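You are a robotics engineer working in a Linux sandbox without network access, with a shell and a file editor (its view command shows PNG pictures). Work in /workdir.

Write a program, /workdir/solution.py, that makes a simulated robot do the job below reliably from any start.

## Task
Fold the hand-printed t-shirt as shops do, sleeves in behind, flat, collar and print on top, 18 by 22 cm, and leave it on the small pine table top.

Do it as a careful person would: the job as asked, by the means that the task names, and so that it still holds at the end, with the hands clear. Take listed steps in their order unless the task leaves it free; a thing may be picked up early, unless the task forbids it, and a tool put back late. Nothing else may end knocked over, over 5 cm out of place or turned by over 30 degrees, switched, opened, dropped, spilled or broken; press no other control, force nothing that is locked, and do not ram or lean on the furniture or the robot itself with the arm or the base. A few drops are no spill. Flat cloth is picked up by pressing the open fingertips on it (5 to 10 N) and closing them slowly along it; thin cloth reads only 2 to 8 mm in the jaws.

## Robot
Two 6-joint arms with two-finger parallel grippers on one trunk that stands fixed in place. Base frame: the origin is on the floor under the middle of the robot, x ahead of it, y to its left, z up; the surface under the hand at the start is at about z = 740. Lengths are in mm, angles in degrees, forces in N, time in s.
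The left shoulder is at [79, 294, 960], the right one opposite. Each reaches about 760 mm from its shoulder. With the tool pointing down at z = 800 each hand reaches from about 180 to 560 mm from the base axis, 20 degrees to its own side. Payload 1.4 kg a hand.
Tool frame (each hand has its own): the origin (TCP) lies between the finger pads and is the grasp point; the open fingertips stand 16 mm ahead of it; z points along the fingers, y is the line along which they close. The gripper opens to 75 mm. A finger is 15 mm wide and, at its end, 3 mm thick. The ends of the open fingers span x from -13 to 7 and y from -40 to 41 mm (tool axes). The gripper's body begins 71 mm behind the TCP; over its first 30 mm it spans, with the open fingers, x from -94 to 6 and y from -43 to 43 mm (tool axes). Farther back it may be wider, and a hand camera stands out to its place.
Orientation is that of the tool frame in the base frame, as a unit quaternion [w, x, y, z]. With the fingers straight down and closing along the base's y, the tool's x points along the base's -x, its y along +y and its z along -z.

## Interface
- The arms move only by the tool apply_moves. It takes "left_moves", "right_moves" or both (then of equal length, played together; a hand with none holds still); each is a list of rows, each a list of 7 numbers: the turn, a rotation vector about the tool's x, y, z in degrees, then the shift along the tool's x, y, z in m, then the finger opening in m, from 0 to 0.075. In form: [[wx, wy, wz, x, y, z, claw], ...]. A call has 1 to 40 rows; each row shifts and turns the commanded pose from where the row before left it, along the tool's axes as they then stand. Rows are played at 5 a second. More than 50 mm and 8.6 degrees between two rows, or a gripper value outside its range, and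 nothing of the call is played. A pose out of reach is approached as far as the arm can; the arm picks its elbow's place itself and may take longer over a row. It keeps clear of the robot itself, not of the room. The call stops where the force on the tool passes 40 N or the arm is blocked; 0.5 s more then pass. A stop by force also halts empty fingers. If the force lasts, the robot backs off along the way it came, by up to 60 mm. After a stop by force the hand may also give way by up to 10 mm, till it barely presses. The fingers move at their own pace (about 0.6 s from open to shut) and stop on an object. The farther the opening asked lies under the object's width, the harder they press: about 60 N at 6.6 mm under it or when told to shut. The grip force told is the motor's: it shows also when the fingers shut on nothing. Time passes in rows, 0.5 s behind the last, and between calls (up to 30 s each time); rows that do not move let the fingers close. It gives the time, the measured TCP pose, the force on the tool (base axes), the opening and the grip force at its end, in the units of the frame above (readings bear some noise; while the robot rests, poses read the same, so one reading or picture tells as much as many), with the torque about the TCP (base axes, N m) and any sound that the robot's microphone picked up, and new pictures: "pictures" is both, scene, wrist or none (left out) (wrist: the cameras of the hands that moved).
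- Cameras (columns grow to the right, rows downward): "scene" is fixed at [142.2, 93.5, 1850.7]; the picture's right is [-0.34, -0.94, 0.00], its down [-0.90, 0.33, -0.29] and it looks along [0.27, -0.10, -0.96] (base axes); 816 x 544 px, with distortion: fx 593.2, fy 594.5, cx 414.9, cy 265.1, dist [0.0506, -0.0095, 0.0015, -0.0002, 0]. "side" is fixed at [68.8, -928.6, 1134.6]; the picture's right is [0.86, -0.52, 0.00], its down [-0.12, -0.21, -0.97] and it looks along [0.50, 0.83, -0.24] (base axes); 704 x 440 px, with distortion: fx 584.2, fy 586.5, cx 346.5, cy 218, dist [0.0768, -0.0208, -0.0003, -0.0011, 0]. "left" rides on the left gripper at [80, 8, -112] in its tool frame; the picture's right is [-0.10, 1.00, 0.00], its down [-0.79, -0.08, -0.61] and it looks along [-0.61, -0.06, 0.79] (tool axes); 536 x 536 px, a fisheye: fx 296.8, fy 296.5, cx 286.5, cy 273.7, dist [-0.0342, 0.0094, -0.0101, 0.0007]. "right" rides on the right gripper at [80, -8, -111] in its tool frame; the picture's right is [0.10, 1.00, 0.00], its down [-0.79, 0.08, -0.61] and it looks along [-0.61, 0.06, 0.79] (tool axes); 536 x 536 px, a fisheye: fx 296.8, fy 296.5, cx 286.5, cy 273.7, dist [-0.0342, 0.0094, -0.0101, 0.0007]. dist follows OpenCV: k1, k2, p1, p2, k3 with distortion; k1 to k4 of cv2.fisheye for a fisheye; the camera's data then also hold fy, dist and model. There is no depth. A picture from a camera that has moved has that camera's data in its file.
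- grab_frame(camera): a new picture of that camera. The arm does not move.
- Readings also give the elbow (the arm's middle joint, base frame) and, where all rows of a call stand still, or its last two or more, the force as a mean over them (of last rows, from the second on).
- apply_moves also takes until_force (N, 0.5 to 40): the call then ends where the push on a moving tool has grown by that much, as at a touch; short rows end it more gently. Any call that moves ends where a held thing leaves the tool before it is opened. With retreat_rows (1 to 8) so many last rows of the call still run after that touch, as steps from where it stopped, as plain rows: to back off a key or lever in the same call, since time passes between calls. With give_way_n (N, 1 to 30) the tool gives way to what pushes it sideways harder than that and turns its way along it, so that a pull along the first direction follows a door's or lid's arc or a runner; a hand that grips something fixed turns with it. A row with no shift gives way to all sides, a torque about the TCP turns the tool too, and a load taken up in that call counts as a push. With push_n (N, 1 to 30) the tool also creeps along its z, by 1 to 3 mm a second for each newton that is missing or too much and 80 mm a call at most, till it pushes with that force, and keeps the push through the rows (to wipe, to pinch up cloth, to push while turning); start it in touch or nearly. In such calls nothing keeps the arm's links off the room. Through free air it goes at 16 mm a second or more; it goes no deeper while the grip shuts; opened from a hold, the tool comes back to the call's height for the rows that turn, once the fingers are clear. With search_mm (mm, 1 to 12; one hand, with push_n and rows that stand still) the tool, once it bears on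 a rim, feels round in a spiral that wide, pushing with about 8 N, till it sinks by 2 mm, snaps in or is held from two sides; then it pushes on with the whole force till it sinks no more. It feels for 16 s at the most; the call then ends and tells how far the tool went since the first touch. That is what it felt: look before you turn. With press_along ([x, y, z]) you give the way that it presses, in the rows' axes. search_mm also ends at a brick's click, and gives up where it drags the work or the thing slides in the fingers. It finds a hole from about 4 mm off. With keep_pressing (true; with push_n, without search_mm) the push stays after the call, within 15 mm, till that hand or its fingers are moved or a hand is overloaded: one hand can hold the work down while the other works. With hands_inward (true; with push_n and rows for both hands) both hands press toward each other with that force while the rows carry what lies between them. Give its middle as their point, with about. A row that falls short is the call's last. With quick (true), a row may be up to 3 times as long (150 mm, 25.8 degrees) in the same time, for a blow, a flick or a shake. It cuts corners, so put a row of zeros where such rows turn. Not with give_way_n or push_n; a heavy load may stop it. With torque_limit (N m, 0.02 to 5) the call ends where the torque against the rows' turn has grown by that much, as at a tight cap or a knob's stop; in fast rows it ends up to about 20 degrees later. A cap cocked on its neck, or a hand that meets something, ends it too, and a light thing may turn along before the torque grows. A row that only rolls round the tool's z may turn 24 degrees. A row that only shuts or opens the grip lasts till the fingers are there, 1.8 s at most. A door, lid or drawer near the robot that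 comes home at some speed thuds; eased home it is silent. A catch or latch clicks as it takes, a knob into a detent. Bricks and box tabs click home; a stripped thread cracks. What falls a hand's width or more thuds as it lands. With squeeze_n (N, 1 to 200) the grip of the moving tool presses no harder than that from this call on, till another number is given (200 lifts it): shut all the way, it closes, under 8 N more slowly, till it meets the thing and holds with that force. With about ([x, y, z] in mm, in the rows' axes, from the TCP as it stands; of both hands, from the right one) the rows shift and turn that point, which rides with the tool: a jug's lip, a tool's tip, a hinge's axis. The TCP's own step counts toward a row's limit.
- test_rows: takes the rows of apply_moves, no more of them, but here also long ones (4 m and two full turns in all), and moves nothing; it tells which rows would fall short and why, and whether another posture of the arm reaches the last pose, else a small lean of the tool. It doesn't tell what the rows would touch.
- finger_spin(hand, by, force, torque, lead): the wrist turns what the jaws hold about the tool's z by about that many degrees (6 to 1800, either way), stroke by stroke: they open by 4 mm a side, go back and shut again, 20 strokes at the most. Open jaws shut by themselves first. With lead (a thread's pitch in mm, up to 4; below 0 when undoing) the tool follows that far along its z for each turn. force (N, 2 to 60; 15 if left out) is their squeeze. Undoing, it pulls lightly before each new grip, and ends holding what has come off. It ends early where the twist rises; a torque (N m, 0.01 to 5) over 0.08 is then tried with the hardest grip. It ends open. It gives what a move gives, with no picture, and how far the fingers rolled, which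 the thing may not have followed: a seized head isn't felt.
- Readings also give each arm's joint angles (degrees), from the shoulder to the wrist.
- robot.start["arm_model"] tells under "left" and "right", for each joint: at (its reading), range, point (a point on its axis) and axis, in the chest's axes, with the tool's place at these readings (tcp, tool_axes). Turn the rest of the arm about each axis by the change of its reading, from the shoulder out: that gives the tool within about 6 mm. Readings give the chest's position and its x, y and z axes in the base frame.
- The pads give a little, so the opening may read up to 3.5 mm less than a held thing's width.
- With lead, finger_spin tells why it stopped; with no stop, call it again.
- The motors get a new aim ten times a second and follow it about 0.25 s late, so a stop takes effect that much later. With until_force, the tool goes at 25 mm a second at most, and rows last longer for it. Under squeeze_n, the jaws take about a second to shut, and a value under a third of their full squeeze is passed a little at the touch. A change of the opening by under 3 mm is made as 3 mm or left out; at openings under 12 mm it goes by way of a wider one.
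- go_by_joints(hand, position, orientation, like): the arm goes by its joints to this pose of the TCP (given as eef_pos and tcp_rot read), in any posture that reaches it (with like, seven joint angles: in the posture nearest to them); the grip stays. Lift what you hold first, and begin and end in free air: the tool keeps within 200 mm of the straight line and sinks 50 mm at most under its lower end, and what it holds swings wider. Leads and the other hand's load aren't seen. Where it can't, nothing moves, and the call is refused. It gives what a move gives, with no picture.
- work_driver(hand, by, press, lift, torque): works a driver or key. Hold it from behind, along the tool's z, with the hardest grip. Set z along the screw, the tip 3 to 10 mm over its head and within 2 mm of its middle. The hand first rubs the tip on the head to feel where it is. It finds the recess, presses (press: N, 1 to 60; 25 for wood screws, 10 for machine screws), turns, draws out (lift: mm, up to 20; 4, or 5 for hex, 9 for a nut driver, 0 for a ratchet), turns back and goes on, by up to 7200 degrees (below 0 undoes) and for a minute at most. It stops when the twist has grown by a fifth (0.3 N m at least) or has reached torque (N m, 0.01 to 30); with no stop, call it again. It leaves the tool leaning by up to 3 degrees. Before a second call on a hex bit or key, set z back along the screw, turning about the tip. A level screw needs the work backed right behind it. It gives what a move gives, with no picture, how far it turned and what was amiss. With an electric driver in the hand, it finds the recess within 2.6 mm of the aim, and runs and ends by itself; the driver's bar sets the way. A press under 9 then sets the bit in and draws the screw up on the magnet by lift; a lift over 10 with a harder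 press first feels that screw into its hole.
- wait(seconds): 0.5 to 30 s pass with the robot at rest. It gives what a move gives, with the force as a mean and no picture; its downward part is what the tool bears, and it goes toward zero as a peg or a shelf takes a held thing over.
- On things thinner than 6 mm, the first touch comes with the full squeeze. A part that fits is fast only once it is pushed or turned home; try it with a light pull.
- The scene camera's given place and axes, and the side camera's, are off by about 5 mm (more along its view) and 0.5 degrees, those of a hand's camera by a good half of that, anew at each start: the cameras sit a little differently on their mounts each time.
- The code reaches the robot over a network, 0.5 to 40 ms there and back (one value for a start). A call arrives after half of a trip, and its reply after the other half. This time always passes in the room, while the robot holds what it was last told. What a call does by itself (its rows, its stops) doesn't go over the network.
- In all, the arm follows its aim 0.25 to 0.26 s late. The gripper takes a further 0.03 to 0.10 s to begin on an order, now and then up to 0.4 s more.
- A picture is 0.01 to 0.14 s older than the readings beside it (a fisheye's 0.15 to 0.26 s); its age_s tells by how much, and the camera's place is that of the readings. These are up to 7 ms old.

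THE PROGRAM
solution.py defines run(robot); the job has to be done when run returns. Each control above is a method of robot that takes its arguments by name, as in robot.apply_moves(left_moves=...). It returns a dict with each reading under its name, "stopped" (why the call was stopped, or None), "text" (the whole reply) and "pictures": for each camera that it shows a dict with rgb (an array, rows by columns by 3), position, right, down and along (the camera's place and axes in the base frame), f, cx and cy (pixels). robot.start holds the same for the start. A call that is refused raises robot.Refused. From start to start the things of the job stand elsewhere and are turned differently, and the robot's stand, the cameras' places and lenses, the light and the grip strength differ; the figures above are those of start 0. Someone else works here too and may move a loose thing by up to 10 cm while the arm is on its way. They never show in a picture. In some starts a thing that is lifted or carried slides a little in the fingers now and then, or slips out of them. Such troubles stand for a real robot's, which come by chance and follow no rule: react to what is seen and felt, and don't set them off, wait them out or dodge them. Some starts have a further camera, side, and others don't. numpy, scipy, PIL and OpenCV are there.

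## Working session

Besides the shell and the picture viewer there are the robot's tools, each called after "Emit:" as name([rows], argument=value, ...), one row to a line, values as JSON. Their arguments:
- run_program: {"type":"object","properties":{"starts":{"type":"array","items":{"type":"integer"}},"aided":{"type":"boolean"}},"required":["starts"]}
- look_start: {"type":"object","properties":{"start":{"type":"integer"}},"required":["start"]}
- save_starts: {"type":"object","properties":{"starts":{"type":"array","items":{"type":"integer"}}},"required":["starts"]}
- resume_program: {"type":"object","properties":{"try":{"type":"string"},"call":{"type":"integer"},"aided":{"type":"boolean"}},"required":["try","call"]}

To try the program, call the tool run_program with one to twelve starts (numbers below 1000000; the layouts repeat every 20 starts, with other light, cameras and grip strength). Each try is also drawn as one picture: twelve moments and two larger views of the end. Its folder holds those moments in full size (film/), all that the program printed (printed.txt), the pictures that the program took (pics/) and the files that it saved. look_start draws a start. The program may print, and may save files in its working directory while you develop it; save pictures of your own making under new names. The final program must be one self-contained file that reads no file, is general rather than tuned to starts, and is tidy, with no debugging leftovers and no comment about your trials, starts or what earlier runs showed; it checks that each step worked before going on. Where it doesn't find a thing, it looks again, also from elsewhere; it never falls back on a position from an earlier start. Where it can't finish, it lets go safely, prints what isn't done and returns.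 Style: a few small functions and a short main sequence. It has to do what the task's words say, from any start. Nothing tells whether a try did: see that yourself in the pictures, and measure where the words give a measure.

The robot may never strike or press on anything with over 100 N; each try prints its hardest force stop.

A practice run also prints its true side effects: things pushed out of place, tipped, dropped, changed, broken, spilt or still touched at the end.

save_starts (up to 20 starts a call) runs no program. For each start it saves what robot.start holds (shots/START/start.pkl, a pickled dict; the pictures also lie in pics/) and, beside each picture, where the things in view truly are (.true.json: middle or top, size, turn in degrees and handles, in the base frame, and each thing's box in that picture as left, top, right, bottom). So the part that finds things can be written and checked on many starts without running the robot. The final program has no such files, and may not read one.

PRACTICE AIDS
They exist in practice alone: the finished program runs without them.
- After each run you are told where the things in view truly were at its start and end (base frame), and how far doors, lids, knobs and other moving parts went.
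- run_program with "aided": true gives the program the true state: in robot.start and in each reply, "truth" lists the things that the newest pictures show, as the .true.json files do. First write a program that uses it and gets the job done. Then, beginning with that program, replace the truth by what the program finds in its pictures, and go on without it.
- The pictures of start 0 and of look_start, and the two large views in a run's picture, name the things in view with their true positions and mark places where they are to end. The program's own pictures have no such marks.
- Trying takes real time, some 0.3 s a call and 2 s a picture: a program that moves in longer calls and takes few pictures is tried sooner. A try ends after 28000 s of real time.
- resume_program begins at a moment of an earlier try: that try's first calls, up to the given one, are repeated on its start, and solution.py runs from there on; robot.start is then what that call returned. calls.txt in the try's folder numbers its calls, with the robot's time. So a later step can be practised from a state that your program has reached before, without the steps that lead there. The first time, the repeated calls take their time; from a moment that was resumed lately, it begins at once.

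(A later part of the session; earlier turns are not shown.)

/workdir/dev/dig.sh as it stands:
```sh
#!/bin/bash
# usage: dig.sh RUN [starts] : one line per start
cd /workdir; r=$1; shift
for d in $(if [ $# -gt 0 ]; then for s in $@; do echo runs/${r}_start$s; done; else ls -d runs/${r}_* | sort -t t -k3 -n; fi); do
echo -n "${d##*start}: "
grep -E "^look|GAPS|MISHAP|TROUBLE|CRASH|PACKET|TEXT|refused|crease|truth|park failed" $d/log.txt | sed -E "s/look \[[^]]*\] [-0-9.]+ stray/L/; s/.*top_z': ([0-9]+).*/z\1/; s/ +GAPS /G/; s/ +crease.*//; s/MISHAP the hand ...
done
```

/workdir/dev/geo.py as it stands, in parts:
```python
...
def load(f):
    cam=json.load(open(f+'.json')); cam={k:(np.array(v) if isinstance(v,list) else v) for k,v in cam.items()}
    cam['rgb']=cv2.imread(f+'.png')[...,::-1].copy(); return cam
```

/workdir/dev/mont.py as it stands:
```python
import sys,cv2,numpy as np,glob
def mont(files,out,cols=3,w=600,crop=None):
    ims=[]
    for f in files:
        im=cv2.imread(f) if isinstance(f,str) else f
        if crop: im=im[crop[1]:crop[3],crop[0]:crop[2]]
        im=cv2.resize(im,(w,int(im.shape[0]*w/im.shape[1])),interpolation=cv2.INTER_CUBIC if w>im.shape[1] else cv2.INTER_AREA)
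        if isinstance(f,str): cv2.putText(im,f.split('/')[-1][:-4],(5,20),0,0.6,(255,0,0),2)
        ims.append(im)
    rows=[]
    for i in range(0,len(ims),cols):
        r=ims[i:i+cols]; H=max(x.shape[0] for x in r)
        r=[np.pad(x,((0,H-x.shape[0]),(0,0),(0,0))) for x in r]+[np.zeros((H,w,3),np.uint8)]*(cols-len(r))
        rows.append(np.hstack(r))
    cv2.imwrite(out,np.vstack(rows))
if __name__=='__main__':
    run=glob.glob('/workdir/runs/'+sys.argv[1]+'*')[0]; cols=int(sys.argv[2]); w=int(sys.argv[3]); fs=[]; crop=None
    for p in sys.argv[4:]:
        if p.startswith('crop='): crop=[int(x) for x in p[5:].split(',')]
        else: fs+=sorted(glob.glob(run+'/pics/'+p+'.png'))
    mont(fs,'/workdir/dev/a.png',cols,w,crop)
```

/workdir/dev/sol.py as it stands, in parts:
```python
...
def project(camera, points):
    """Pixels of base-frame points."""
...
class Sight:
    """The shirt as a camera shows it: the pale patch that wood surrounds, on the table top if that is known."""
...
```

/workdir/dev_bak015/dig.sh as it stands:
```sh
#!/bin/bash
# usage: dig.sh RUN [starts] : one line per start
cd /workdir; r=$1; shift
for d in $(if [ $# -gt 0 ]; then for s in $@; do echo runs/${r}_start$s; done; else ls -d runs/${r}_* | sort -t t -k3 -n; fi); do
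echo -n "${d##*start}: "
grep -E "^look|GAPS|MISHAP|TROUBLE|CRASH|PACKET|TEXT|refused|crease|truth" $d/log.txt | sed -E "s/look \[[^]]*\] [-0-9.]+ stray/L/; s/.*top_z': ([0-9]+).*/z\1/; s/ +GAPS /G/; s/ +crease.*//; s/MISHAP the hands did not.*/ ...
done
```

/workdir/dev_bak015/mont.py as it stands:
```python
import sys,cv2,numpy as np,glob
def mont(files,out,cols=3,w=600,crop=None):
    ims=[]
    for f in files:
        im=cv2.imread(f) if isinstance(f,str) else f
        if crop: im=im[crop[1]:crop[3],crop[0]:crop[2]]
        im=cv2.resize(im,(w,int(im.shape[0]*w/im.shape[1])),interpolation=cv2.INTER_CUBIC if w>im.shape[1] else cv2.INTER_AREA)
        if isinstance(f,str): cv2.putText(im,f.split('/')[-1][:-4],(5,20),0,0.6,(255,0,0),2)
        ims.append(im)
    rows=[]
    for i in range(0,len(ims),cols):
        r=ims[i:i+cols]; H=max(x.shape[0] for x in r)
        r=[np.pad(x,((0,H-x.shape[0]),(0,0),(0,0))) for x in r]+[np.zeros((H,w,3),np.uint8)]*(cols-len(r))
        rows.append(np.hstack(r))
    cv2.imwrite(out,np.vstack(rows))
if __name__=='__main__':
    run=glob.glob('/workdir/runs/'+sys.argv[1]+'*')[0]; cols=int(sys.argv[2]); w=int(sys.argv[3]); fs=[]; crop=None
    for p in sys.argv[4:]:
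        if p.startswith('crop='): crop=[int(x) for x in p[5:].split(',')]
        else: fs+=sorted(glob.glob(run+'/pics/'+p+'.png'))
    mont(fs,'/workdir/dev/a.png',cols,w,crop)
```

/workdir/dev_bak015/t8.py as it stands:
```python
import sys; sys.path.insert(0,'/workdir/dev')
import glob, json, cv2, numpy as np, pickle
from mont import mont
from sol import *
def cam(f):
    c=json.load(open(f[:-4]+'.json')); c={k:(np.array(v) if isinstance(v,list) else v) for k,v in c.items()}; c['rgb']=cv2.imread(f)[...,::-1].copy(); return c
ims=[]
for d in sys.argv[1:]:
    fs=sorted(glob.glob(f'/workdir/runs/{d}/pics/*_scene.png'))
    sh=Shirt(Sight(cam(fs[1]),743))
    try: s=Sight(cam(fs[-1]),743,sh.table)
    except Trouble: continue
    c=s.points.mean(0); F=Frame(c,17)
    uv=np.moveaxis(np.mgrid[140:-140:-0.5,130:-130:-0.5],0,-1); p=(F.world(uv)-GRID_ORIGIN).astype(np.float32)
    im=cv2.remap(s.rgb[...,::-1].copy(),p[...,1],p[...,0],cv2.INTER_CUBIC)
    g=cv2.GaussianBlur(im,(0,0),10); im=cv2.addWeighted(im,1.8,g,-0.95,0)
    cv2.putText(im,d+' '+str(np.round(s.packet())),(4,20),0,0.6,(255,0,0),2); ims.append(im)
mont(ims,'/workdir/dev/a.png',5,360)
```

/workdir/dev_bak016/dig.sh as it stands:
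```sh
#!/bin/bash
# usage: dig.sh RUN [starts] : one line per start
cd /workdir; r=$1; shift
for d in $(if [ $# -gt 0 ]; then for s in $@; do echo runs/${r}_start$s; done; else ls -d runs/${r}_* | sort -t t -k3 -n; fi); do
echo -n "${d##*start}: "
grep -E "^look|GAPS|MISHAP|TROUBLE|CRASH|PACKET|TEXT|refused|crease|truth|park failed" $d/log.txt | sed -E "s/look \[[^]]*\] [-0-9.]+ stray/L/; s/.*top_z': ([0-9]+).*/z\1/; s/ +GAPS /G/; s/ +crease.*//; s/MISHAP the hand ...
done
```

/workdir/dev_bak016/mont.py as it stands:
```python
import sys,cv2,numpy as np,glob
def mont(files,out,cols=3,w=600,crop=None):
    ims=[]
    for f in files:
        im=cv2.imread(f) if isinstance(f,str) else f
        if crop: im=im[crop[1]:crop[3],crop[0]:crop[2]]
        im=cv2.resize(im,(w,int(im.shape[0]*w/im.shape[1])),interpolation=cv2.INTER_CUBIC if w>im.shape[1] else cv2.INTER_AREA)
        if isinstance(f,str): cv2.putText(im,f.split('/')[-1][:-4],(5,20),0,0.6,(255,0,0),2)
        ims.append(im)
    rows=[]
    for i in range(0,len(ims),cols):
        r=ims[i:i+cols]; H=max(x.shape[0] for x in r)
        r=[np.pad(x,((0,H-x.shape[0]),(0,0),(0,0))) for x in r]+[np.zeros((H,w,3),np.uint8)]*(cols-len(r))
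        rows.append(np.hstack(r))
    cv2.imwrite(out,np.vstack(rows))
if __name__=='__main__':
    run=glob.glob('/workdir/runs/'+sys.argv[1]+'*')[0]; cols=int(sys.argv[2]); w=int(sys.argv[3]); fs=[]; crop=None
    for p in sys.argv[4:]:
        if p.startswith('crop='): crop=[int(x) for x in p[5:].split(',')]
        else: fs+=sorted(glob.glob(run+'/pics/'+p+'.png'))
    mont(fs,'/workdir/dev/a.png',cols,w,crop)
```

Emit:
run_program(starts=[20,22,33,38,28,37,35,30,29,34,39,21], aided=true)

```text
start 20: the program ran to its end; ended at 217 s after 183 calls; force stops 0; side effects: none; picture: runs/020_start20/film.png
truly, at the start (base frame, mm): small pine table top top [520.0, -39.0, 740.0], turned -90.0 degrees; hand-printed t-shirt middle [479.0, -14.0, 742.0], its own corners (two of the hem, then the upper outer ends) [[226.0, -145.0, 742.0], [274.0, 184.0, 742.0], [629.0, 219.0, 743.0], [556.0, -280.0, 743.0]], the middle of its top edge [680.0, -43.0, 742.0], 100% lying open
truly, at the end (base frame, mm): small pine table top top [520.0, -39.0, 740.0], turned -90.0 degrees; hand-printed t-shirt middle [474.0, 23.0, 755.0], its own corners (two of the hem, then the upper outer ends) [[571.0, 66.0, 757.0], [571.0, 33.0, 755.0], [510.0, -30.0, 749.0], [479.0, -18.0, 761.0]], the middle of its top edge [551.0, 49.0, 745.0], 24% lying open; red boat layer middle [345.0, -550.0, 791.0], turned -90.0 degrees; green dune layer middle [388.0, -549.0, 791.0], turned -90.0 degrees; yellow sky layer middle [429.0, -550.0, 791.0], turned -90.0 degrees; blue wave layer middle [471.0, -550.0, 791.0], turned -90.0 degrees; layer stand middle [450.0, -550.0, 751.0], turned -90.0 degrees; white window layer middle [511.0, -549.0, 791.0], turned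 -90.0 degrees; tunnel card plinth middle [425.0, -739.0, 750.0], turned -90.0 degrees; purple cliff layer middle [555.0, -549.0, 791.0], turned -90.0 degrees
The folded shirt measures 178 by 215 mm.

start 22: the program ran to its end; ended at 218 s after 184 calls; force stops 0; side effects: none; picture: runs/020_start22/film.png
truly, at the start (base frame, mm): small pine table top top [570.0, -189.0, 740.0], turned -90.0 degrees; hand-printed t-shirt middle [563.0, -212.0, 742.0], its own corners (two of the hem, then the upper outer ends) [[349.0, -401.0, 742.0], [316.0, -69.0, 742.0], [653.0, 50.0, 743.0], [702.0, -452.0, 743.0]], the middle of its top edge [765.0, -193.0, 742.0], 100% lying open
truly, at the end (base frame, mm): small pine table top top [570.0, -189.0, 740.0], turned -90.0 degrees; hand-printed t-shirt middle [430.0, -4.0, 754.0], its own corners (two of the hem, then the upper outer ends) [[510.0, 72.0, 756.0], [526.0, 32.0, 756.0], [483.0, -12.0, 751.0], [467.0, -42.0, 756.0]], the middle of its top edge [519.0, 47.0, 752.0], 25% lying open; red boat layer middle [395.0, -700.0, 791.0], turned -90.0 degrees; green dune layer middle [438.0, -699.0, 791.0], turned -90.0 degrees; yellow sky layer middle [479.0, -700.0, 791.0], turned -90.0 degrees; blue wave layer middle [521.0, -700.0, 791.0], turned -90.0 degrees; layer stand middle [500.0, -700.0, 751.0], turned -90.0 degrees
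The folded shirt measures 181 by 217 mm.

start 33: the program ran to its end; ended at 222 s after 185 calls; force stops 0; side effects: none; picture: runs/020_start33/film.png
truly, at the start (base frame, mm): small pine table top top [470.0, -89.0, 740.0], turned -90.0 degrees; hand-printed t-shirt middle [496.0, -114.0, 742.0], its own corners (two of the hem, then the upper outer ends) [[301.0, -322.0, 742.0], [237.0, 5.0, 742.0], [560.0, 156.0, 743.0], [657.0, -339.0, 743.0]], the middle of its top edge [695.0, -74.0, 742.0], 100% lying open
truly, at the end (base frame, mm): small pine table top top [470.0, -89.0, 740.0], turned -90.0 degrees; hand-printed t-shirt middle [433.0, 26.0, 754.0], its own corners (two of the hem, then the upper outer ends) [[534.0, 74.0, 755.0], [534.0, 23.0, 758.0], [466.0, -24.0, 750.0], [452.0, -19.0, 760.0]], the middle of its top edge [535.0, 28.0, 758.0], 25% lying open; red boat layer middle [295.0, -600.0, 791.0], turned -90.0 degrees; green dune layer middle [338.0, -599.0, 791.0], turned -90.0 degrees; yellow sky layer middle [379.0, -600.0, 791.0], turned -90.0 degrees; blue wave layer middle [421.0, -600.0, 791.0], turned -90.0 degrees; layer stand middle [400.0, -600.0, 751.0], turned -90.0 degrees; white window layer middle [461.0, -599.0, 791.0], turned -90.0 degrees; purple cliff layer middle [505.0, -599.0, 791.0], turned -90.0 degrees; tunnel card plinth middle [375.0, -789.0, 750.0], turned -90.0 degrees
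The folded shirt measures 188 by 217 mm.

start 38: the program ran to its end; ended at 217 s after 185 calls; force stops 0; side effects: none; picture: runs/020_start38/film.png
truly, at the start (base frame, mm): small pine table top top [470.0, -39.0, 740.0], turned -90.0 degrees; hand-printed t-shirt middle [475.0, -94.0, 742.0], its own corners (two of the hem, then the upper outer ends) [[250.0, -269.0, 742.0], [237.0, 63.0, 742.0], [580.0, 163.0, 743.0], [600.0, -341.0, 743.0]], the middle of its top edge [678.0, -86.0, 742.0], 100% lying open
truly, at the end (base frame, mm): small pine table top top [470.0, -39.0, 740.0], turned -90.0 degrees; hand-printed t-shirt middle [393.0, 5.0, 755.0], its own corners (two of the hem, then the upper outer ends) [[487.0, 67.0, 757.0], [501.0, 20.0, 755.0], [421.0, -1.0, 748.0], [412.0, -36.0, 754.0]], the middle of its top edge [477.0, 30.0, 771.0], 25% lying open; red boat layer middle [295.0, -550.0, 791.0], turned -90.0 degrees; green dune layer middle [338.0, -549.0, 791.0], turned -90.0 degrees; yellow sky layer middle [379.0, -550.0, 791.0], turned -90.0 degrees; blue wave layer middle [421.0, -550.0, 791.0], turned -90.0 degrees; layer stand middle [400.0, -550.0, 751.0], turned -90.0 degrees; white window layer middle [461.0, -549.0, 791.0], turned -90.0 degrees; purple cliff layer middle [505.0, -549.0, 791.0], turned -90.0 degrees; tunnel card plinth middle [375.0, -739.0, 750.0], turned -90.0 degrees
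The folded shirt measures 180 by 215 mm.

start 28: the program ran to its end; ended at 216 s after 183 calls; force stops 0; side effects: none; picture: runs/020_start28/film.png
truly, at the start (base frame, mm): small pine table top top [570.0, -139.0, 740.0], turned -90.0 degrees; hand-printed t-shirt middle [557.0, -195.0, 742.0], its own corners (two of the hem, then the upper outer ends) [[336.0, -375.0, 742.0], [316.0, -43.0, 742.0], [656.0, 64.0, 743.0], [687.0, -439.0, 743.0]], the middle of its top edge [760.0, -182.0, 742.0], 100% lying open; red boat layer middle [395.0, -650.0, 791.0], turned -90.0 degrees; green dune layer middle [438.0, -649.0, 791.0], turned -90.0 degrees; yellow sky layer middle [479.0, -650.0, 791.0], turned -90.0 degrees; blue wave layer middle [521.0, -650.0, 791.0], turned -90.0 degrees
truly, at the end (base frame, mm): small pine table top top [570.0, -139.0, 740.0], turned -90.0 degrees; hand-printed t-shirt middle [428.0, -20.0, 754.0], its own corners (two of the hem, then the upper outer ends) [[501.0, 51.0, 756.0], [524.0, 8.0, 754.0], [441.0, 37.0, 756.0], [469.0, -57.0, 758.0]], the middle of its top edge [517.0, 33.0, 754.0], 25% lying open; red boat layer middle [395.0, -650.0, 791.0], turned -90.0 degrees; green dune layer middle [438.0, -649.0, 791.0], turned -90.0 degrees; yellow sky layer middle [479.0, -650.0, 791.0], turned -90.0 degrees; blue wave layer middle [521.0, -650.0, 791.0], turned -90.0 degrees; layer stand middle [500.0, -650.0, 751.0], turned -90.0 degrees; white window layer middle [561.0, -649.0, 791.0], turned -90.0 degrees
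The folded shirt measures 194 by 218 mm.

start 37: the program ran to its end; ended at 222 s after 182 calls; force stops 0; side effects: none; picture: runs/020_start37/film.png
truly, at the start (base frame, mm): small pine table top top [520.0, -89.0, 740.0], turned -90.0 degrees; hand-printed t-shirt middle [515.0, -79.0, 742.0], its own corners (two of the hem, then the upper outer ends) [[336.0, -301.0, 742.0], [247.0, 20.0, 742.0], [559.0, 194.0, 743.0], [693.0, -292.0, 743.0]], the middle of its top edge [710.0, -25.0, 742.0], 100% lying open
truly, at the end (base frame, mm): small pine table top top [520.0, -89.0, 740.0], turned -90.0 degrees; hand-printed t-shirt middle [432.0, 6.0, 754.0], its own corners (two of the hem, then the upper outer ends) [[519.0, 67.0, 755.0], [530.0, 17.0, 750.0], [459.0, -51.0, 751.0], [466.0, -39.0, 766.0]], the middle of its top edge [530.0, 44.0, 753.0], 26% lying open; red boat layer middle [345.0, -600.0, 791.0], turned -90.0 degrees; green dune layer middle [388.0, -599.0, 791.0], turned -90.0 degrees; yellow sky layer middle [429.0, -600.0, 791.0], turned -90.0 degrees; blue wave layer middle [471.0, -600.0, 791.0], turned -90.0 degrees; layer stand middle [450.0, -600.0, 751.0], turned -90.0 degrees; white window layer middle [511.0, -599.0, 791.0], turned -90.0 degrees; purple cliff layer middle [555.0, -599.0, 791.0], turned -90.0 degrees; tunnel card plinth middle [425.0, -789.0, 750.0], turned -90.0 degrees
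The folded shirt measures 186 by 221 mm.

start 35: the program ran to its end; ended at 219 s after 182 calls; force stops 0; side effects: none; picture: runs/020_start35/film.png
truly, at the start (base frame, mm): small pine table top top [470.0, 11.0, 740.0], turned -90.0 degrees; hand-printed t-shirt middle [478.0, 11.0, 742.0], its own corners (two of the hem, then the upper outer ends) [[304.0, -215.0, 742.0], [208.0, 104.0, 742.0], [516.0, 286.0, 743.0], [660.0, -198.0, 743.0]], the middle of its top edge [672.0, 69.0, 742.0], 100% lying open
truly, at the end (base frame, mm): small pine table top top [470.0, 11.0, 740.0], turned -90.0 degrees; hand-printed t-shirt middle [431.0, 21.0, 754.0], its own corners (two of the hem, then the upper outer ends) [[517.0, 40.0, 755.0], [533.0, 0.0, 756.0], [462.0, 69.0, 760.0], [445.0, -33.0, 755.0]], the middle of its top edge [535.0, 26.0, 748.0], 26% lying open; red boat layer middle [295.0, -499.0, 791.0], turned -90.0 degrees; green dune layer middle [339.0, -499.0, 791.0], turned -90.0 degrees; yellow sky layer middle [379.0, -499.0, 791.0], turned -90.0 degrees; blue wave layer middle [421.0, -499.0, 791.0], turned -90.0 degrees; layer stand middle [400.0, -499.0, 751.0], turned -90.0 degrees; white window layer middle [461.0, -499.0, 791.0], turned -90.0 degrees; tunnel card plinth middle [375.0, -689.0, 750.0], turned -90.0 degrees; purple cliff layer middle [505.0, -499.0, 791.0], turned -90.0 degrees
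The folded shirt measures 185 by 222 mm.

start 30: the program ran to its end; ended at 224 s after 185 calls; force stops 0; side effects: none; picture: runs/020_start30/film.png
truly, at the start (base frame, mm): small pine table top top [470.0, -89.0, 740.0], turned -90.0 degrees; hand-printed t-shirt middle [493.0, -71.0, 742.0], its own corners (two of the hem, then the upper outer ends) [[270.0, -248.0, 742.0], [254.0, 85.0, 742.0], [596.0, 187.0, 743.0], [620.0, -317.0, 743.0]], the middle of its top edge [696.0, -61.0, 742.0], 100% lying open
truly, at the end (base frame, mm): small pine table top top [470.0, -89.0, 740.0], turned -90.0 degrees; hand-printed t-shirt middle [420.0, -19.0, 755.0], its own corners (two of the hem, then the upper outer ends) [[509.0, 28.0, 754.0], [526.0, -10.0, 755.0], [426.0, 11.0, 748.0], [449.0, -59.0, 754.0]], the middle of its top edge [518.0, 25.0, 754.0], 25% lying open; red boat layer middle [295.0, -599.0, 791.0], turned -90.0 degrees; green dune layer middle [339.0, -599.0, 791.0], turned -90.0 degrees; yellow sky layer middle [379.0, -599.0, 791.0], turned -90.0 degrees; blue wave layer middle [421.0, -599.0, 791.0], turned -90.0 degrees; layer stand middle [400.0, -599.0, 751.0], turned -90.0 degrees; white window layer middle [461.0, -599.0, 791.0], turned -90.0 degrees; purple cliff layer middle [505.0, -599.0, 791.0], turned -90.0 degrees; tunnel card plinth middle [375.0, -789.0, 750.0], turned -90.0 degrees
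The folded shirt measures 182 by 224 mm.

start 29: the program ran to its end; ended at 214 s after 181 calls; force stops 0; side effects: none; picture: runs/020_start29/film.png
truly, at the start (base frame, mm): small pine table top top [420.0, -39.0, 740.0], turned -90.0 degrees; hand-printed t-shirt middle [437.0, -2.0, 742.0], its own corners (two of the hem, then the upper outer ends) [[195.0, -152.0, 742.0], [218.0, 180.0, 742.0], [569.0, 242.0, 743.0], [534.0, -262.0, 743.0]], the middle of its top edge [639.0, -16.0, 742.0], 100% lying open
truly, at the end (base frame, mm): small pine table top top [420.0, -39.0, 740.0], turned -90.0 degrees; hand-printed t-shirt middle [422.0, -20.0, 755.0], its own corners (two of the hem, then the upper outer ends) [[517.0, 42.0, 755.0], [520.0, 11.0, 755.0], [460.0, -45.0, 749.0], [460.0, -62.0, 762.0]], the middle of its top edge [506.0, 29.0, 754.0], 25% lying open; red boat layer middle [245.0, -549.0, 791.0], turned -90.0 degrees; green dune layer middle [289.0, -549.0, 791.0], turned -90.0 degrees; yellow sky layer middle [329.0, -549.0, 791.0], turned -90.0 degrees; blue wave layer middle [371.0, -549.0, 791.0], turned -90.0 degrees; layer stand middle [350.0, -549.0, 751.0], turned -90.0 degrees; white window layer middle [411.0, -549.0, 791.0], turned -90.0 degrees; purple cliff layer middle [455.0, -549.0, 791.0], turned -90.0 degrees; tunnel card plinth middle [325.0, -739.0, 750.0], turned -90.0 degrees
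The folded shirt measures 187 by 218 mm.

start 34: the program ran to its end; ended at 250 s after 204 calls; force stops 2, the hardest at 40 N; side effects: none; picture: runs/020_start34/film.png
truly, at the start (base frame, mm): small pine table top top [470.0, -39.0, 740.0], turned -90.0 degrees; hand-printed t-shirt middle [475.0, -9.0, 742.0], its own corners (two of the hem, then the upper outer ends) [[295.0, -231.0, 742.0], [208.0, 91.0, 742.0], [519.0, 264.0, 743.0], [652.0, -223.0, 743.0]], the middle of its top edge [671.0, 44.0, 742.0], 100% lying open
truly, at the end (base frame, mm): small pine table top top [470.0, -39.0, 740.0], turned -90.0 degrees; hand-printed t-shirt middle [444.0, -12.0, 753.0], its own corners (two of the hem, then the upper outer ends) [[536.0, 53.0, 757.0], [542.0, 8.0, 750.0], [479.0, 24.0, 748.0], [478.0, -74.0, 755.0]], the middle of its top edge [538.0, 32.0, 753.0], 25% lying open; red boat layer middle [295.0, -550.0, 791.0], turned -90.0 degrees; green dune layer middle [338.0, -549.0, 791.0], turned -90.0 degrees; yellow sky layer middle [379.0, -550.0, 791.0], turned -90.0 degrees; blue wave layer middle [421.0, -550.0, 791.0], turned -90.0 degrees; layer stand middle [400.0, -550.0, 751.0], turned -90.0 degrees; white window layer middle [461.0, -549.0, 791.0], turned -90.0 degrees; purple cliff layer middle [505.0, -549.0, 791.0], turned -90.0 degrees; tunnel card plinth middle [375.0, -739.0, 750.0], turned -90.0 degrees
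Trying again: stopped in row 4 (right hand): the force on the tool passed its limit at 40 N (the readings are from after the stop); the commanded pose is now the measured one.
Trying again: stopped in row 4 (right hand): the force on the tool passed its limit at 40 N (the readings are from after the stop); the commanded pose is now the measured one.
The folded shirt measures 180 by 221 mm.

start 39: the program ran to its end; ended at 223 s after 186 calls; force stops 0; side effects: none; picture: runs/020_start39/film.png
truly, at the start (base frame, mm): small pine table top top [420.0, -139.0, 740.0], turned -90.0 degrees; hand-printed t-shirt middle [440.0, -186.0, 742.0], its own corners (two of the hem, then the upper outer ends) [[171.0, -282.0, 742.0], [263.0, 38.0, 742.0], [620.0, 25.0, 743.0], [481.0, -460.0, 743.0]], the middle of its top edge [635.0, -242.0, 742.0], 100% lying open
truly, at the end (base frame, mm): small pine table top top [420.0, -139.0, 740.0], turned -90.0 degrees; hand-printed t-shirt middle [451.0, 27.0, 754.0], its own corners (two of the hem, then the upper outer ends) [[551.0, 51.0, 752.0], [540.0, 2.0, 755.0], [477.0, -9.0, 749.0], [461.0, -19.0, 759.0]], the middle of its top edge [554.0, 11.0, 744.0], 25% lying open; red boat layer middle [245.0, -650.0, 791.0], turned -90.0 degrees; green dune layer middle [288.0, -649.0, 791.0], turned -90.0 degrees; yellow sky layer middle [329.0, -650.0, 791.0], turned -90.0 degrees; blue wave layer middle [371.0, -650.0, 791.0], turned -90.0 degrees; layer stand middle [350.0, -650.0, 751.0], turned -90.0 degrees; white window layer middle [411.0, -649.0, 791.0], turned -90.0 degrees; purple cliff layer middle [455.0, -649.0, 791.0], turned -90.0 degrees; tunnel card plinth middle [325.0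, -839.0, 750.0], turned -90.0 degrees
The folded shirt measures 181 by 223 mm.

start 21: the program ran to its end; ended at 221 s after 187 calls; force stops 0; side effects: none; picture: runs/020_start21/film.png
truly, at the start (base frame, mm): small pine table top top [470.0, -139.0, 740.0], turned -90.0 degrees; hand-printed t-shirt middle [438.0, -157.0, 742.0], its own corners (two of the hem, then the upper outer ends) [[210.0, -327.0, 742.0], [204.0, 6.0, 742.0], [549.0, 97.0, 742.0], [557.0, -407.0, 742.0]], the middle of its top edge [641.0, -153.0, 742.0], 100% lying open
truly, at the end (base frame, mm): small pine table top top [470.0, -139.0, 740.0], turned -90.0 degrees; hand-printed t-shirt middle [423.0, 18.0, 755.0], its own corners (two of the hem, then the upper outer ends) [[518.0, 66.0, 756.0], [548.0, 16.0, 759.0], [406.0, -45.0, 749.0], [429.0, -2.0, 766.0]], the middle of its top edge [514.0, 29.0, 754.0], 26% lying open; red boat layer middle [295.0, -650.0, 791.0], turned -90.0 degrees; green dune layer middle [338.0, -649.0, 791.0], turned -90.0 degrees; yellow sky layer middle [379.0, -650.0, 791.0], turned -90.0 degrees; blue wave layer middle [421.0, -650.0, 791.0], turned -90.0 degrees; layer stand middle [400.0, -650.0, 751.0], turned -90.0 degrees; white window layer middle [461.0, -649.0, 791.0], turned -90.0 degrees; purple cliff layer middle [505.0, -649.0, 791.0], turned -90.0 degrees; tunnel card plinth middle [375.0, -839.0, 750.0], turned -90.0 degrees
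The folded shirt measures 181 by 224 mm.
```

```bash
cd /workdir; bash dev/dig.sh 020; python3 dev/t8.py 020; grep -h "  far" runs/020_*/log.txt
```

```text
20: L 4.6  G[4 2.4]  L 4 [82 87 85 84 82] L 3 [85 85 84 83 83] G[2 2.2]  L 4 [166 173 174 174 169] short L 17 [171 174 177 174 165] G[2 4.3] PACKET 182 218 125.6 z789 PACKET 180 213 131.4 z787 PACKET 178 215 131.9 z785 

21: L 6.7  G[3 2.8]  L 7 [72 83 88 85 84] L 3 [81 85 87 85 86] G[3 2.5]  L 11 [175 174 167 155 146] short L 16 [175 175 168 159 148] G[2 4.0] PACKET 180 226 127.7 z785 PACKET 181 224 131.7 z782 PACKET 181 224 134.1 z784 

22: L 6.2  G[2 2.6]  L 3 [92 94 93 92 91] L 2 [94 94 92 92 93] G[3 2.9]  L 6 [169 175 174 173 166] short L 16 [174 178 174 172 160] G[3 3.8] PACKET 182 215 126.8 z786 PACKET 183 218 129.0 z783 PACKET 181 217 128.9 z783 

28: L 4.0  G[3 2.7]  L 3 [82 84 82 83 85] L 2 [83 83 82 84 87] G[3 2.7]  L 4 [172 177 176 173 173] short L 14 [177 179 175 173 166] G[2 3.9] PACKET 183 216 131.2 z791 PACKET 187 216 135.1 z790 PACKET 193 217 137.5 z788 

29: L 5.3  G[3 2.4]  L 5 [87 87 86 85 84] L 3 [87 84 84 83 83] G[4 2.8]  L 6 [165 170 173 172 169] L 16 [177 173 174 173 170] G[3 4.5] PACKET 190 220 133.4 z782 PACKET 191 219 133.5 z782 PACKET 187 217 133.9 z780 

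30: L 5.3  G[3 2.6]  L 5 [78 84 82 77 75] L 2 [82 83 81 80 79] G[2 2.6]  L 7 [174 174 170 161 152] short L 16 [174 173 171 163 149] G[6 3.4] PACKET 181 225 140.3 z785 PACKET 182 226 140.8 z782 PACKET 181 223 140.3 z780 

33: L 5.7  G[4 2.7]  L 3 [92 93 91 89 88] L 2 [91 90 88 88 88] G[4 3.1]  L 3 [174 179 181 181 176] L 9 [180 178 181 181 174] G[1 4.4] PACKET 186 213 124.5 z816 PACKET 187 214 125.8 z781 PACKET 188 216 127.8 z778 

34: L 7.5  G[1 2.3]  L 5 [89 88 85 83 83] L 4 [92 86 84 83 84] G[3 2.3]  L 3 [170 173 172 173 171] MISHAP stopped in row 4 (right hand): the force on the tool passed its limit at 40 N (the readings are from after the stop); the commanded pose is now the measured one L 4 [179 180 177 174 171] MISHAP stopped in row 4 (right hand): the force on the tool passed its limit at 40 N (the readings are from after the stop); the commanded pose is now the measured one L 5 [180 181 177 174 170] L 13 [180 179 175 174 170] G[3 4.3] PACKET 182 222 136.1 z779 PACKET 183 222 136.1 z778 PACKET 180 221 136.4 z777 

35: L 5.9  G[3 2.6]  L 5 [72 86 89 86 83] L 3 [78 85 85 85 84] G[4 3.0]  L 5 [168 181 182 178 172] L 10 [171 182 182 177 168] G[4 4.6] PACKET 187 220 131.6 z788 PACKET 187 216 130.0 z786 PACKET 185 221 136.8 z781 

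37: L 8.1  G[4 1.9]  L 3 [85 89 86 85 83] L 3 [87 87 85 85 85] G[2 2.6]  L 4 [180 186 182 178 172] L 10 [181 184 182 176 166] G[4 3.9] PACKET 189 220 137.6 z786 PACKET 189 220 138.6 z784 PACKET 185 221 139.8 z783 

38: L 4.9  G[4 2.7]  L 4 [88 92 92 90 86] L 3 [91 91 89 89 88] G[2 2.8]  L 6 [171 177 176 171 163] L 16 [175 173 177 171 156] G[2 3.6] PACKET 181 218 127.9 z788 PACKET 181 217 128.1 z788 PACKET 180 215 128.1 z787 

39: L 6.4  G[2 2.3]  L 5 [91 94 92 90 90] L 3 [92 91 89 88 89] G[3 2.9]  L 6 [161 175 176 173 167] L 16 [176 177 175 175 164] G[4 2.3] PACKET 185 211 96.7 z812 PACKET 183 220 142.0 z785 PACKET 181 223 147.4 z781 

020_start20 178 x 215 p132; 020_start21 181 x 224 p134; 020_start22 181 x 217 p129; 020_start28 193 x 218 p138; 020_start29 188 x 218 p134; 020_start30 182 x 224 p140; 020_start33 188 x 217 p128; 020_start34 180 x 221 p136; 020_start35 185 x 222 p137; 020_start37 186 x 221 p140; 020_start38 180 x 215 p128; 020_start39 181 x 223 p147;    far [-6.1 -0.1] [0.1 1.1]
   far [-0.2 -1.6] [-0.6  5.9]
   far [ 4.7 -0.3] [2.4 0.6]
   far [-2.3 -5.4] [ 0.4 -5.6]
   far [1.5 2.3] [2.6 1.5]
   far [-5.7  2.9] [2.7 0.5]
   far [-7.1 -0.9] [-0.9  3.2]
   far [ 5.9 -3.4] [0.3 2.3]
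   far [ 3.4 -6.2] [0.2 5.4]
   far [-1.3 -0.8] [ 1.8 -0.6]
   far [-7.  -5.7] [-0.6  0.3]
   far [-4.7 -3.9] [-1.8  2.4]
```

View /workdir/dev/a.png

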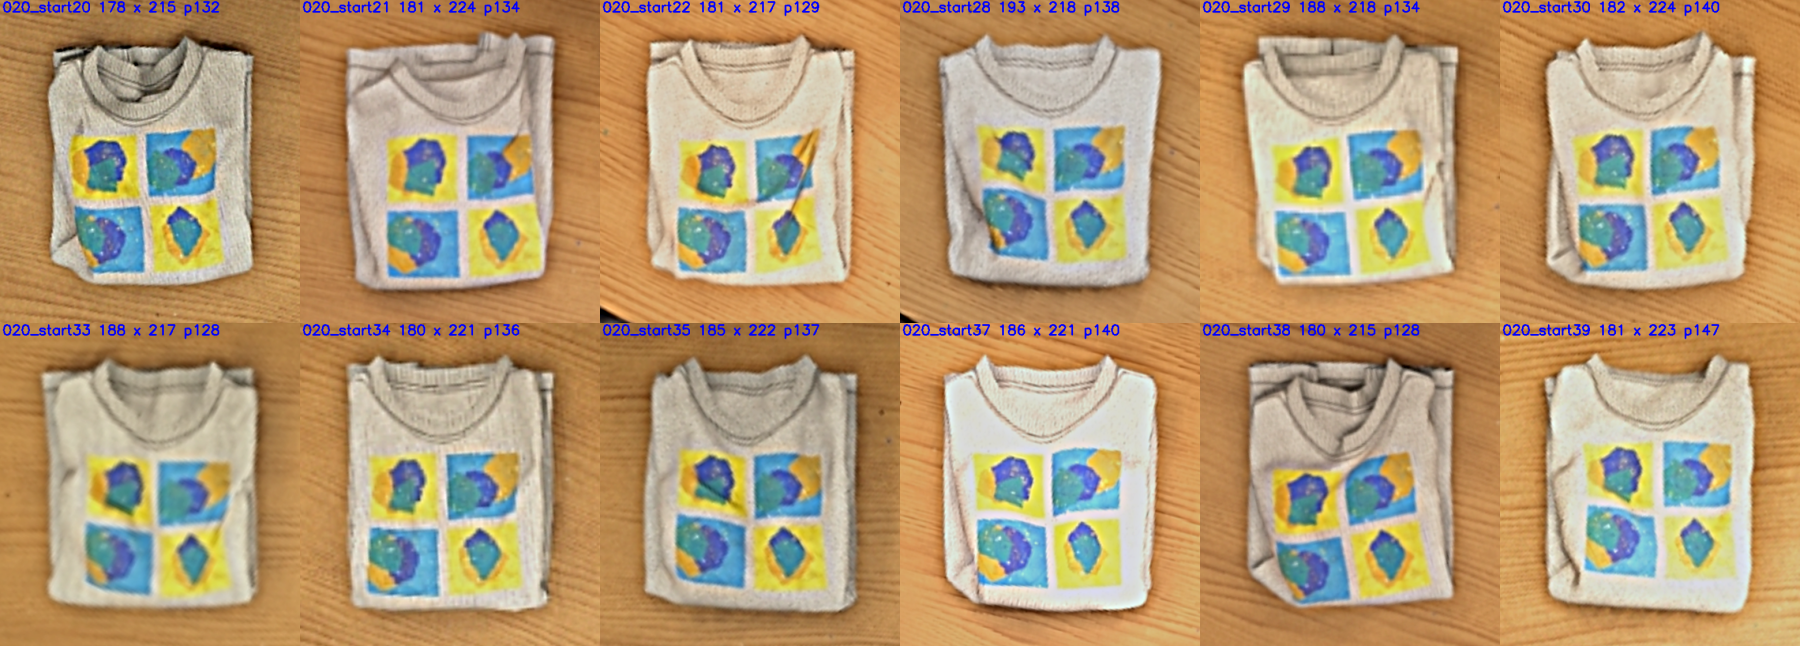

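```bash
cd /workdir; grep -n -B22 -A3 "MISHAP" runs/020_start34/log.txt | cut -c1-220 | head -90; grep -h -A3 TEXT runs/020_start20/log.txt | cut -c1-300
```

```text
251-[72] t=118.7 real=935 {} stop=None
252-      r tip [ 255.8 -227.4  758.6] off [ -2.5   0.5 -14.4] [-0.2  0.7 -0. ] F [1.1, 0.2, -0.4] gap 0.0
253-   sweepz [18.6]
254-[73] t=119.9 real=947 {} stop=None
255-      r tip [ 270.5 -229.9  792.5] off [ -5.3  -1.1 -15.9] [-0.5  0.9 -0.2] F [0.2, 0.3, -2.1] gap 0.0
256-[74] t=120.8 real=948 {} stop=None
257-      l tip [344.4  79.2 835.4] off [ -1.4   2.3 -19.6] [ 0.7  0.4 -0.1] F [0.3, 0.1, -1.0] gap 0.0
258-      r tip [ 265.8 -232.1  839.3] off [ -4.7  -2.3 -15.7] [-0.4  0.9 -0. ] F [-0.3, 0.7, -1.6] gap 0.0
259-look [321.5 119.2] -89.6 stray 3.9 [170, 173, 172, 173, 171]
260-slide [np.float64(477.48520443192876), 25] -170
261-[75] t=128.8 real=961 {} stop=None
262-      l tip [385.9  -4.7 846.3] off [1.4 0.6 6.3] [-0.5 -0.4  0.5] F [1.4, 0.3, 0.8] gap 0.0
263-      r tip [ 267.6 -280.3  842.6] off [ 1.2 -0.2  2.6] [ 0.6 -0.2 -0.7] F [-0.5, -0.9, 0.1] gap 0.0
264-[76] t=129.9 real=964 {'pictures': 'wrist'} stop=None
265-      l tip [383.8  -5.5 825.8] off [-0.7 -0.1  5.8] [-0.3 -0.1  0. ] F [-2.5, 1.7, 0.0] gap 0.0
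266-      r tip [ 267.4 -280.6  823.9] off [ 1.  -0.4  3.9] [ 0.5 -0.1 -0.7] F [-0.7, -0.6, 0.3] gap 0.0
267-bare 0.0
268-calibrate left [-9.1  2.2 -6.1 -1.6 -0.6 -2.8] 389
269-calibrate right [-17.1  -6.9   2.9  -1.7   3.3   0.5] 245
270-[77] t=132.0 real=974 {} stop=stopped in row 4 (right hand): the force on the tool passed its limit at 40 N (the readings are from after the stop); the commanded pose is now the measured one
271-      l tip [384.1  -6.  746.7] off [-1.1 -0.9 12.6] [-0.7 -0.3  0.2] F [0.7, -0.7, 0.1] gap 0.0
272-      r tip [ 268.5 -279.6  748.8] off [ 3.1  0.2 12.7] [ 0.  -0.5 -0.4] F [-0.9, 0.1, 3.2] gap 0.0
273:MISHAP stopped in row 4 (right hand): the force on the tool passed its limit at 40 N (the readings are from after the stop); the commanded pose is now the measured one
274-[78] t=137.6 real=1064 {} stop=None
275-      l tip [384.8  -6.9 746.7] off [ 0.8 -0.9  0. ] [-0.2 -0.2 -0.1] F [-0.1, -0.4, -0.9] gap 49.5
276-      r tip [ 273.3 -280.   750.1] off [ 4.7 -0.5  1.3] [-0.2 -1.1  0.1] F [1.3, 1.0, 2.2] gap 50.3
277-[79] t=139.1 real=1076 {} stop=None
278-      l tip [381.7  -2.5 848.2] off [-1.   2.4 -6.8] [ 0.3  0.5 -0.1] F [-1.6, 0.9, -1.1] gap 49.5
279-      r tip [ 271.2 -283.2  849.7] off [-2.  -3.1 -5.3] [-0.3  0.5 -0.1] F [0.3, 1.3, -0.8] gap 50.3
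280-[80] t=139.9 real=1077 {} stop=None
281-      l tip [382.1  -2.  851.8] off [ 0.4  0.5 -3.2] [ 0.   0.1 -0.1] F [3.7, -2.5, 0.2] gap 49.5
282-      r tip [ 272.3 -284.5  851.8] off [ 1.1 -1.3 -3.2] [-0.2 -0.1 -0.1] F [1.3, 1.5, -0.1] gap 50.3
283-look [326.5 119.2] -91.6 stray 4.8 [179, 180, 177, 174, 171]
284-slide [np.float64(477.48520443192876), 25] -170
285-[81] t=147.8 real=1088 {} stop=None
286-      l tip [382.   -5.7 844.2] off [-3.   1.8  4.2] [-0.3 -0.1  0.2] F [-3.8, 2.9, -1.0] gap 0.0
287-      r tip [ 257.1 -276.8  842.9] off [-0.3  1.3  2.9] [ 0.2 -0.3 -0.5] F [-0.2, -0.9, 0.2] gap 0.0
288-[82] t=148.9 real=1092 {'pictures': 'wrist'} stop=None
289-      l tip [381.6  -4.9 823.6] off [-3.4  2.6  3.6] [-0.1 -0.1  0.3] F [-1.3, 0.9, -0.3] gap 0.0
290-      r tip [ 259.4 -276.2  823.6] off [2.  1.9 3.6] [ 0.2 -0.3 -0.4] F [0.6, -0.7, 0.7] gap 0.0
291-bare 0.0
292-calibrate left [-9.2  2.6 -6.3 -1.9 -0.3 -2.9] 389
293-calibrate right [-16.5  -7.4   5.1  -2.    3.6   0.4] 322
294-[83] t=150.9 real=1103 {} stop=stopped in row 4 (right hand): the force on the tool passed its limit at 40 N (the readings are from after the stop); the commanded pose is now the measured one
295-      l tip [385.9  -9.  746. ] off [-2.4  1.1  9.6] [0.  0.5 0.2] F [1.9, -0.3, 0.1] gap 0.0
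296-      r tip [ 259.2 -277.6  751.2] off [ 3.7  2.3 14.7] [ 0.1 -0.6 -0. ] F [-0.5, 0.2, 2.3] gap 0.0
297:MISHAP stopped in row 4 (right hand): the force on the tool passed its limit at 40 N (the readings are from after the stop); the commanded pose is now the measured one
298-[84] t=152.1 real=1123 {} stop=None
299-      l tip [386.2  -8.5 746.5] off [0.3 0.5 0.5] [ 0.1  0.1 -0. ] F [0.8, -0.7, -0.6] gap 49.5
300-      r tip [ 266.3 -278.7  752.4] off [ 7.1 -1.   1.3] [-0.5 -1.3  0.1] F [0.6, 0.6, 2.9] gap 49.9
   TEXT ['right hand out of reach, approached as far as the arm can: row 5 (row 5: the arm would meet the other arm; short by 15.0 mm and 0.0 degrees)']
      l tip [567.5  -4.8 828.8] off [  0.3   2.7 -26.2] [ 0.7  0.5 -0.1] F [3.2, -1.5, 0.1] gap 0.0
      r tip [288.6  39.3 826.4] off [ -2.5  -3.6 -28.6] [-0.8  0.5  0.2] F [0.5, 0.2, -0.3] gap 0.0
look [672.6  86.1] -161.5 stray 17.8 [171, 174, 177, 174, 165]
```

View /workdir/runs/020_start34/film.png

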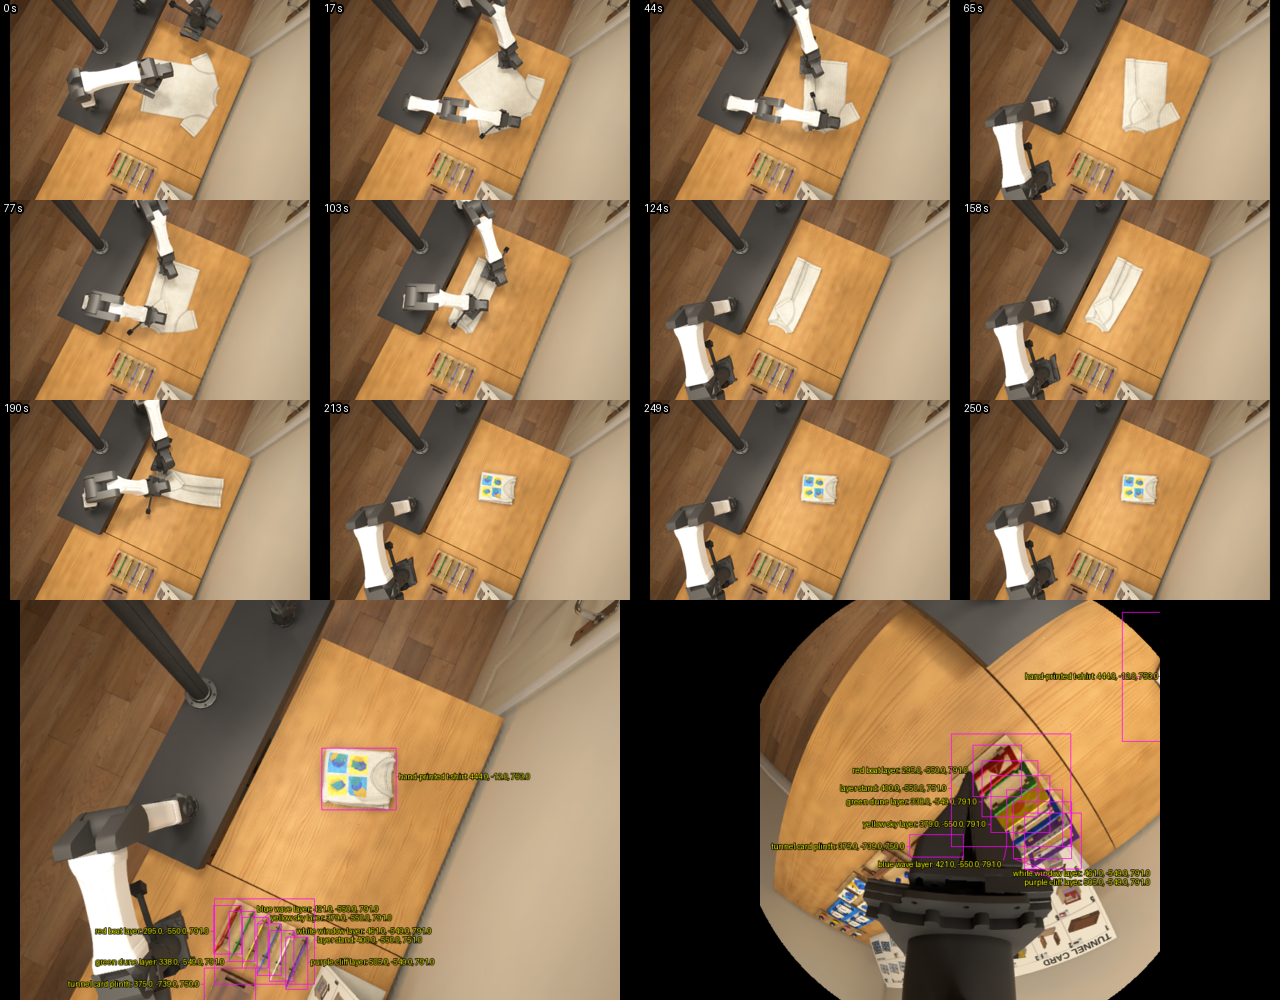

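```bash
cd /workdir; cat dev/seq.py; cat dev/t14.py; ls runs/020_start20/pics | tail -20; for d in runs/020_*; do echo $d $(ls $d/pics | grep -c side.png); done
```

```text
import sys,glob,cv2,numpy as np
sys.path.insert(0,'/workdir/dev')
from mont import mont
# usage: seq.py RUN starts cam slice width [crop]
run,starts,cam,sl,w=sys.argv[1:6]; crop=[int(x) for x in sys.argv[6].split(',')] if len(sys.argv)>6 else None
ims=[]; cols=0
for s in starts.split(','):
  for c in cam.split(','):
    fs=sorted(glob.glob(f'/workdir/runs/{run}_start{s}/pics/*_{c}.png'))
    fs=[fs[int(i)] if -len(fs)<=int(i)<len(fs) else None for i in sl.split(',')] if ',' in sl else eval('fs['+sl+']')
    cols=cols or len(fs); fs=(fs+[None]*cols)[:cols]
    for f in fs:
        if f is None: ims.append(np.zeros((50,100,3),np.uint8)); continue
        im=cv2.imread(f)
        if crop: im=im[crop[1]:crop[3],crop[0]:crop[2]]
        im=cv2.resize(im,(int(w),int(im.shape[0]*int(w)/im.shape[1])),interpolation=cv2.INTER_CUBIC)
        g=cv2.GaussianBlur(im,(0,0),8); im=cv2.addWeighted(im,1.6,g,-0.7,0)
        cv2.putText(im,'s'+s+' '+f.split('/')[-1][:-4],(4,16),0,0.5,(255,0,0),2); ims.append(im)
mont(ims,'/workdir/dev/a.png',int(sys.argv[7]) if len(sys.argv)>7 else cols,int(w))
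import sys,glob,re,json; sys.path.insert(0,'/workdir/dev')
from mont import mont
import cv2, numpy as np
import sol; from sol import *
sol.log=lambda *a:None; sol.log_look=lambda *a:None
def cam(f):
    c=json.load(open(f[:-4]+'.json')); c={k:(np.array(v) if isinstance(v,list) else v) for k,v in c.items()}; c['rgb']=cv2.imread(f)[...,::-1].copy(); return c
rows=[[],[],[]]
for a in sys.argv[1:]:
    d='/workdir/runs/'+a.replace('_','_start')
    fs=sorted(glob.glob(d+'/pics/*_scene.png')); L=open(d+'/log.txt').read()
    hx,hy=map(float,re.findall(r'hem \[ *([-\d.]+) +([-\d.]+) *\]',L)[-1])
    for r,i in zip(rows,(11,13,14)):
        im=top_view(cam(fs[i]),743)[...,::-1].copy()
        cv2.circle(im,(int(hy-GRID_ORIGIN[1]),int(hx-GRID_ORIGIN[0])),3,(0,0,255),-1)
        im=im[(170 if i==11 else 200):(690 if i==11 else 560),610:930][::-1,::-1].copy()
        g=cv2.GaussianBlur(im,(0,0),7); im=cv2.addWeighted(im,2.0,g,-1.15,0)
        cv2.putText(im,a,(5,20),0,0.6,(255,0,0),2); r.append(im)
mont(sum(rows,[]),'/workdir/dev/a.png',len(rows[0]),300)
176_scene.json
176_scene.png
185_left.json
185_left.png
186_right.json
186_right.png
188_side.json
188_side.png
192_scene.json
192_scene.png
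193_side.json
193_side.png
194_scene.json
194_scene.png
207_scene.json
207_scene.png
208_side.json
208_side.png
209_scene.json
209_scene.png
runs/020_start20 8
runs/020_start21 8
runs/020_start22 8
runs/020_start28 8
runs/020_start29 8
runs/020_start30 8
runs/020_start33 8
runs/020_start34 8
runs/020_start35 8
runs/020_start37 8
runs/020_start38 8
runs/020_start39 8
```

```bash
cd /workdir; cat > dev/t17.py <<'E'
# side view of the final packet, cropped around it
import sys,glob,re,json; sys.path.insert(0,'/workdir/dev')
from mont import mont
import cv2, numpy as np
import sol; from sol import *
sol.log=lambda *a:None
def cam(f):
    c=json.load(open(f[:-4]+'.json')); c={k:(np.array(v) if isinstance(v,list) else v) for k,v in c.items()}; c['rgb']=cv2.imread(f)[...,::-1].copy(); return c
ims=[]
for d in sorted(glob.glob('/workdir/runs/%s_*'%sys.argv[1])):
    fs=sorted(glob.glob(d+'/pics/*_side.png'))
    if not fs: continue
    s=Sight(cam(sorted(glob.glob(d+'/pics/*_scene.png'))[-1]),743); m=s.points.mean(0)
    c=cam(fs[-1]); p=project(c,np.r_[m,755.]).astype(int)
    im=c['rgb'][max(p[1]-45,0):p[1]+45,max(p[0]-95,0):p[0]+95,::-1]
    im=cv2.resize(im,None,fx=3,fy=3,interpolation=cv2.INTER_CUBIC)
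    cv2.putText(im,d.split('/')[-1],(5,20),0,0.6,(255,0,0),2); ims.append(im)
mont(ims,'/workdir/dev/a.png',3,570)
E
python3 dev/t17.py 020
```

```text
(no output)
```

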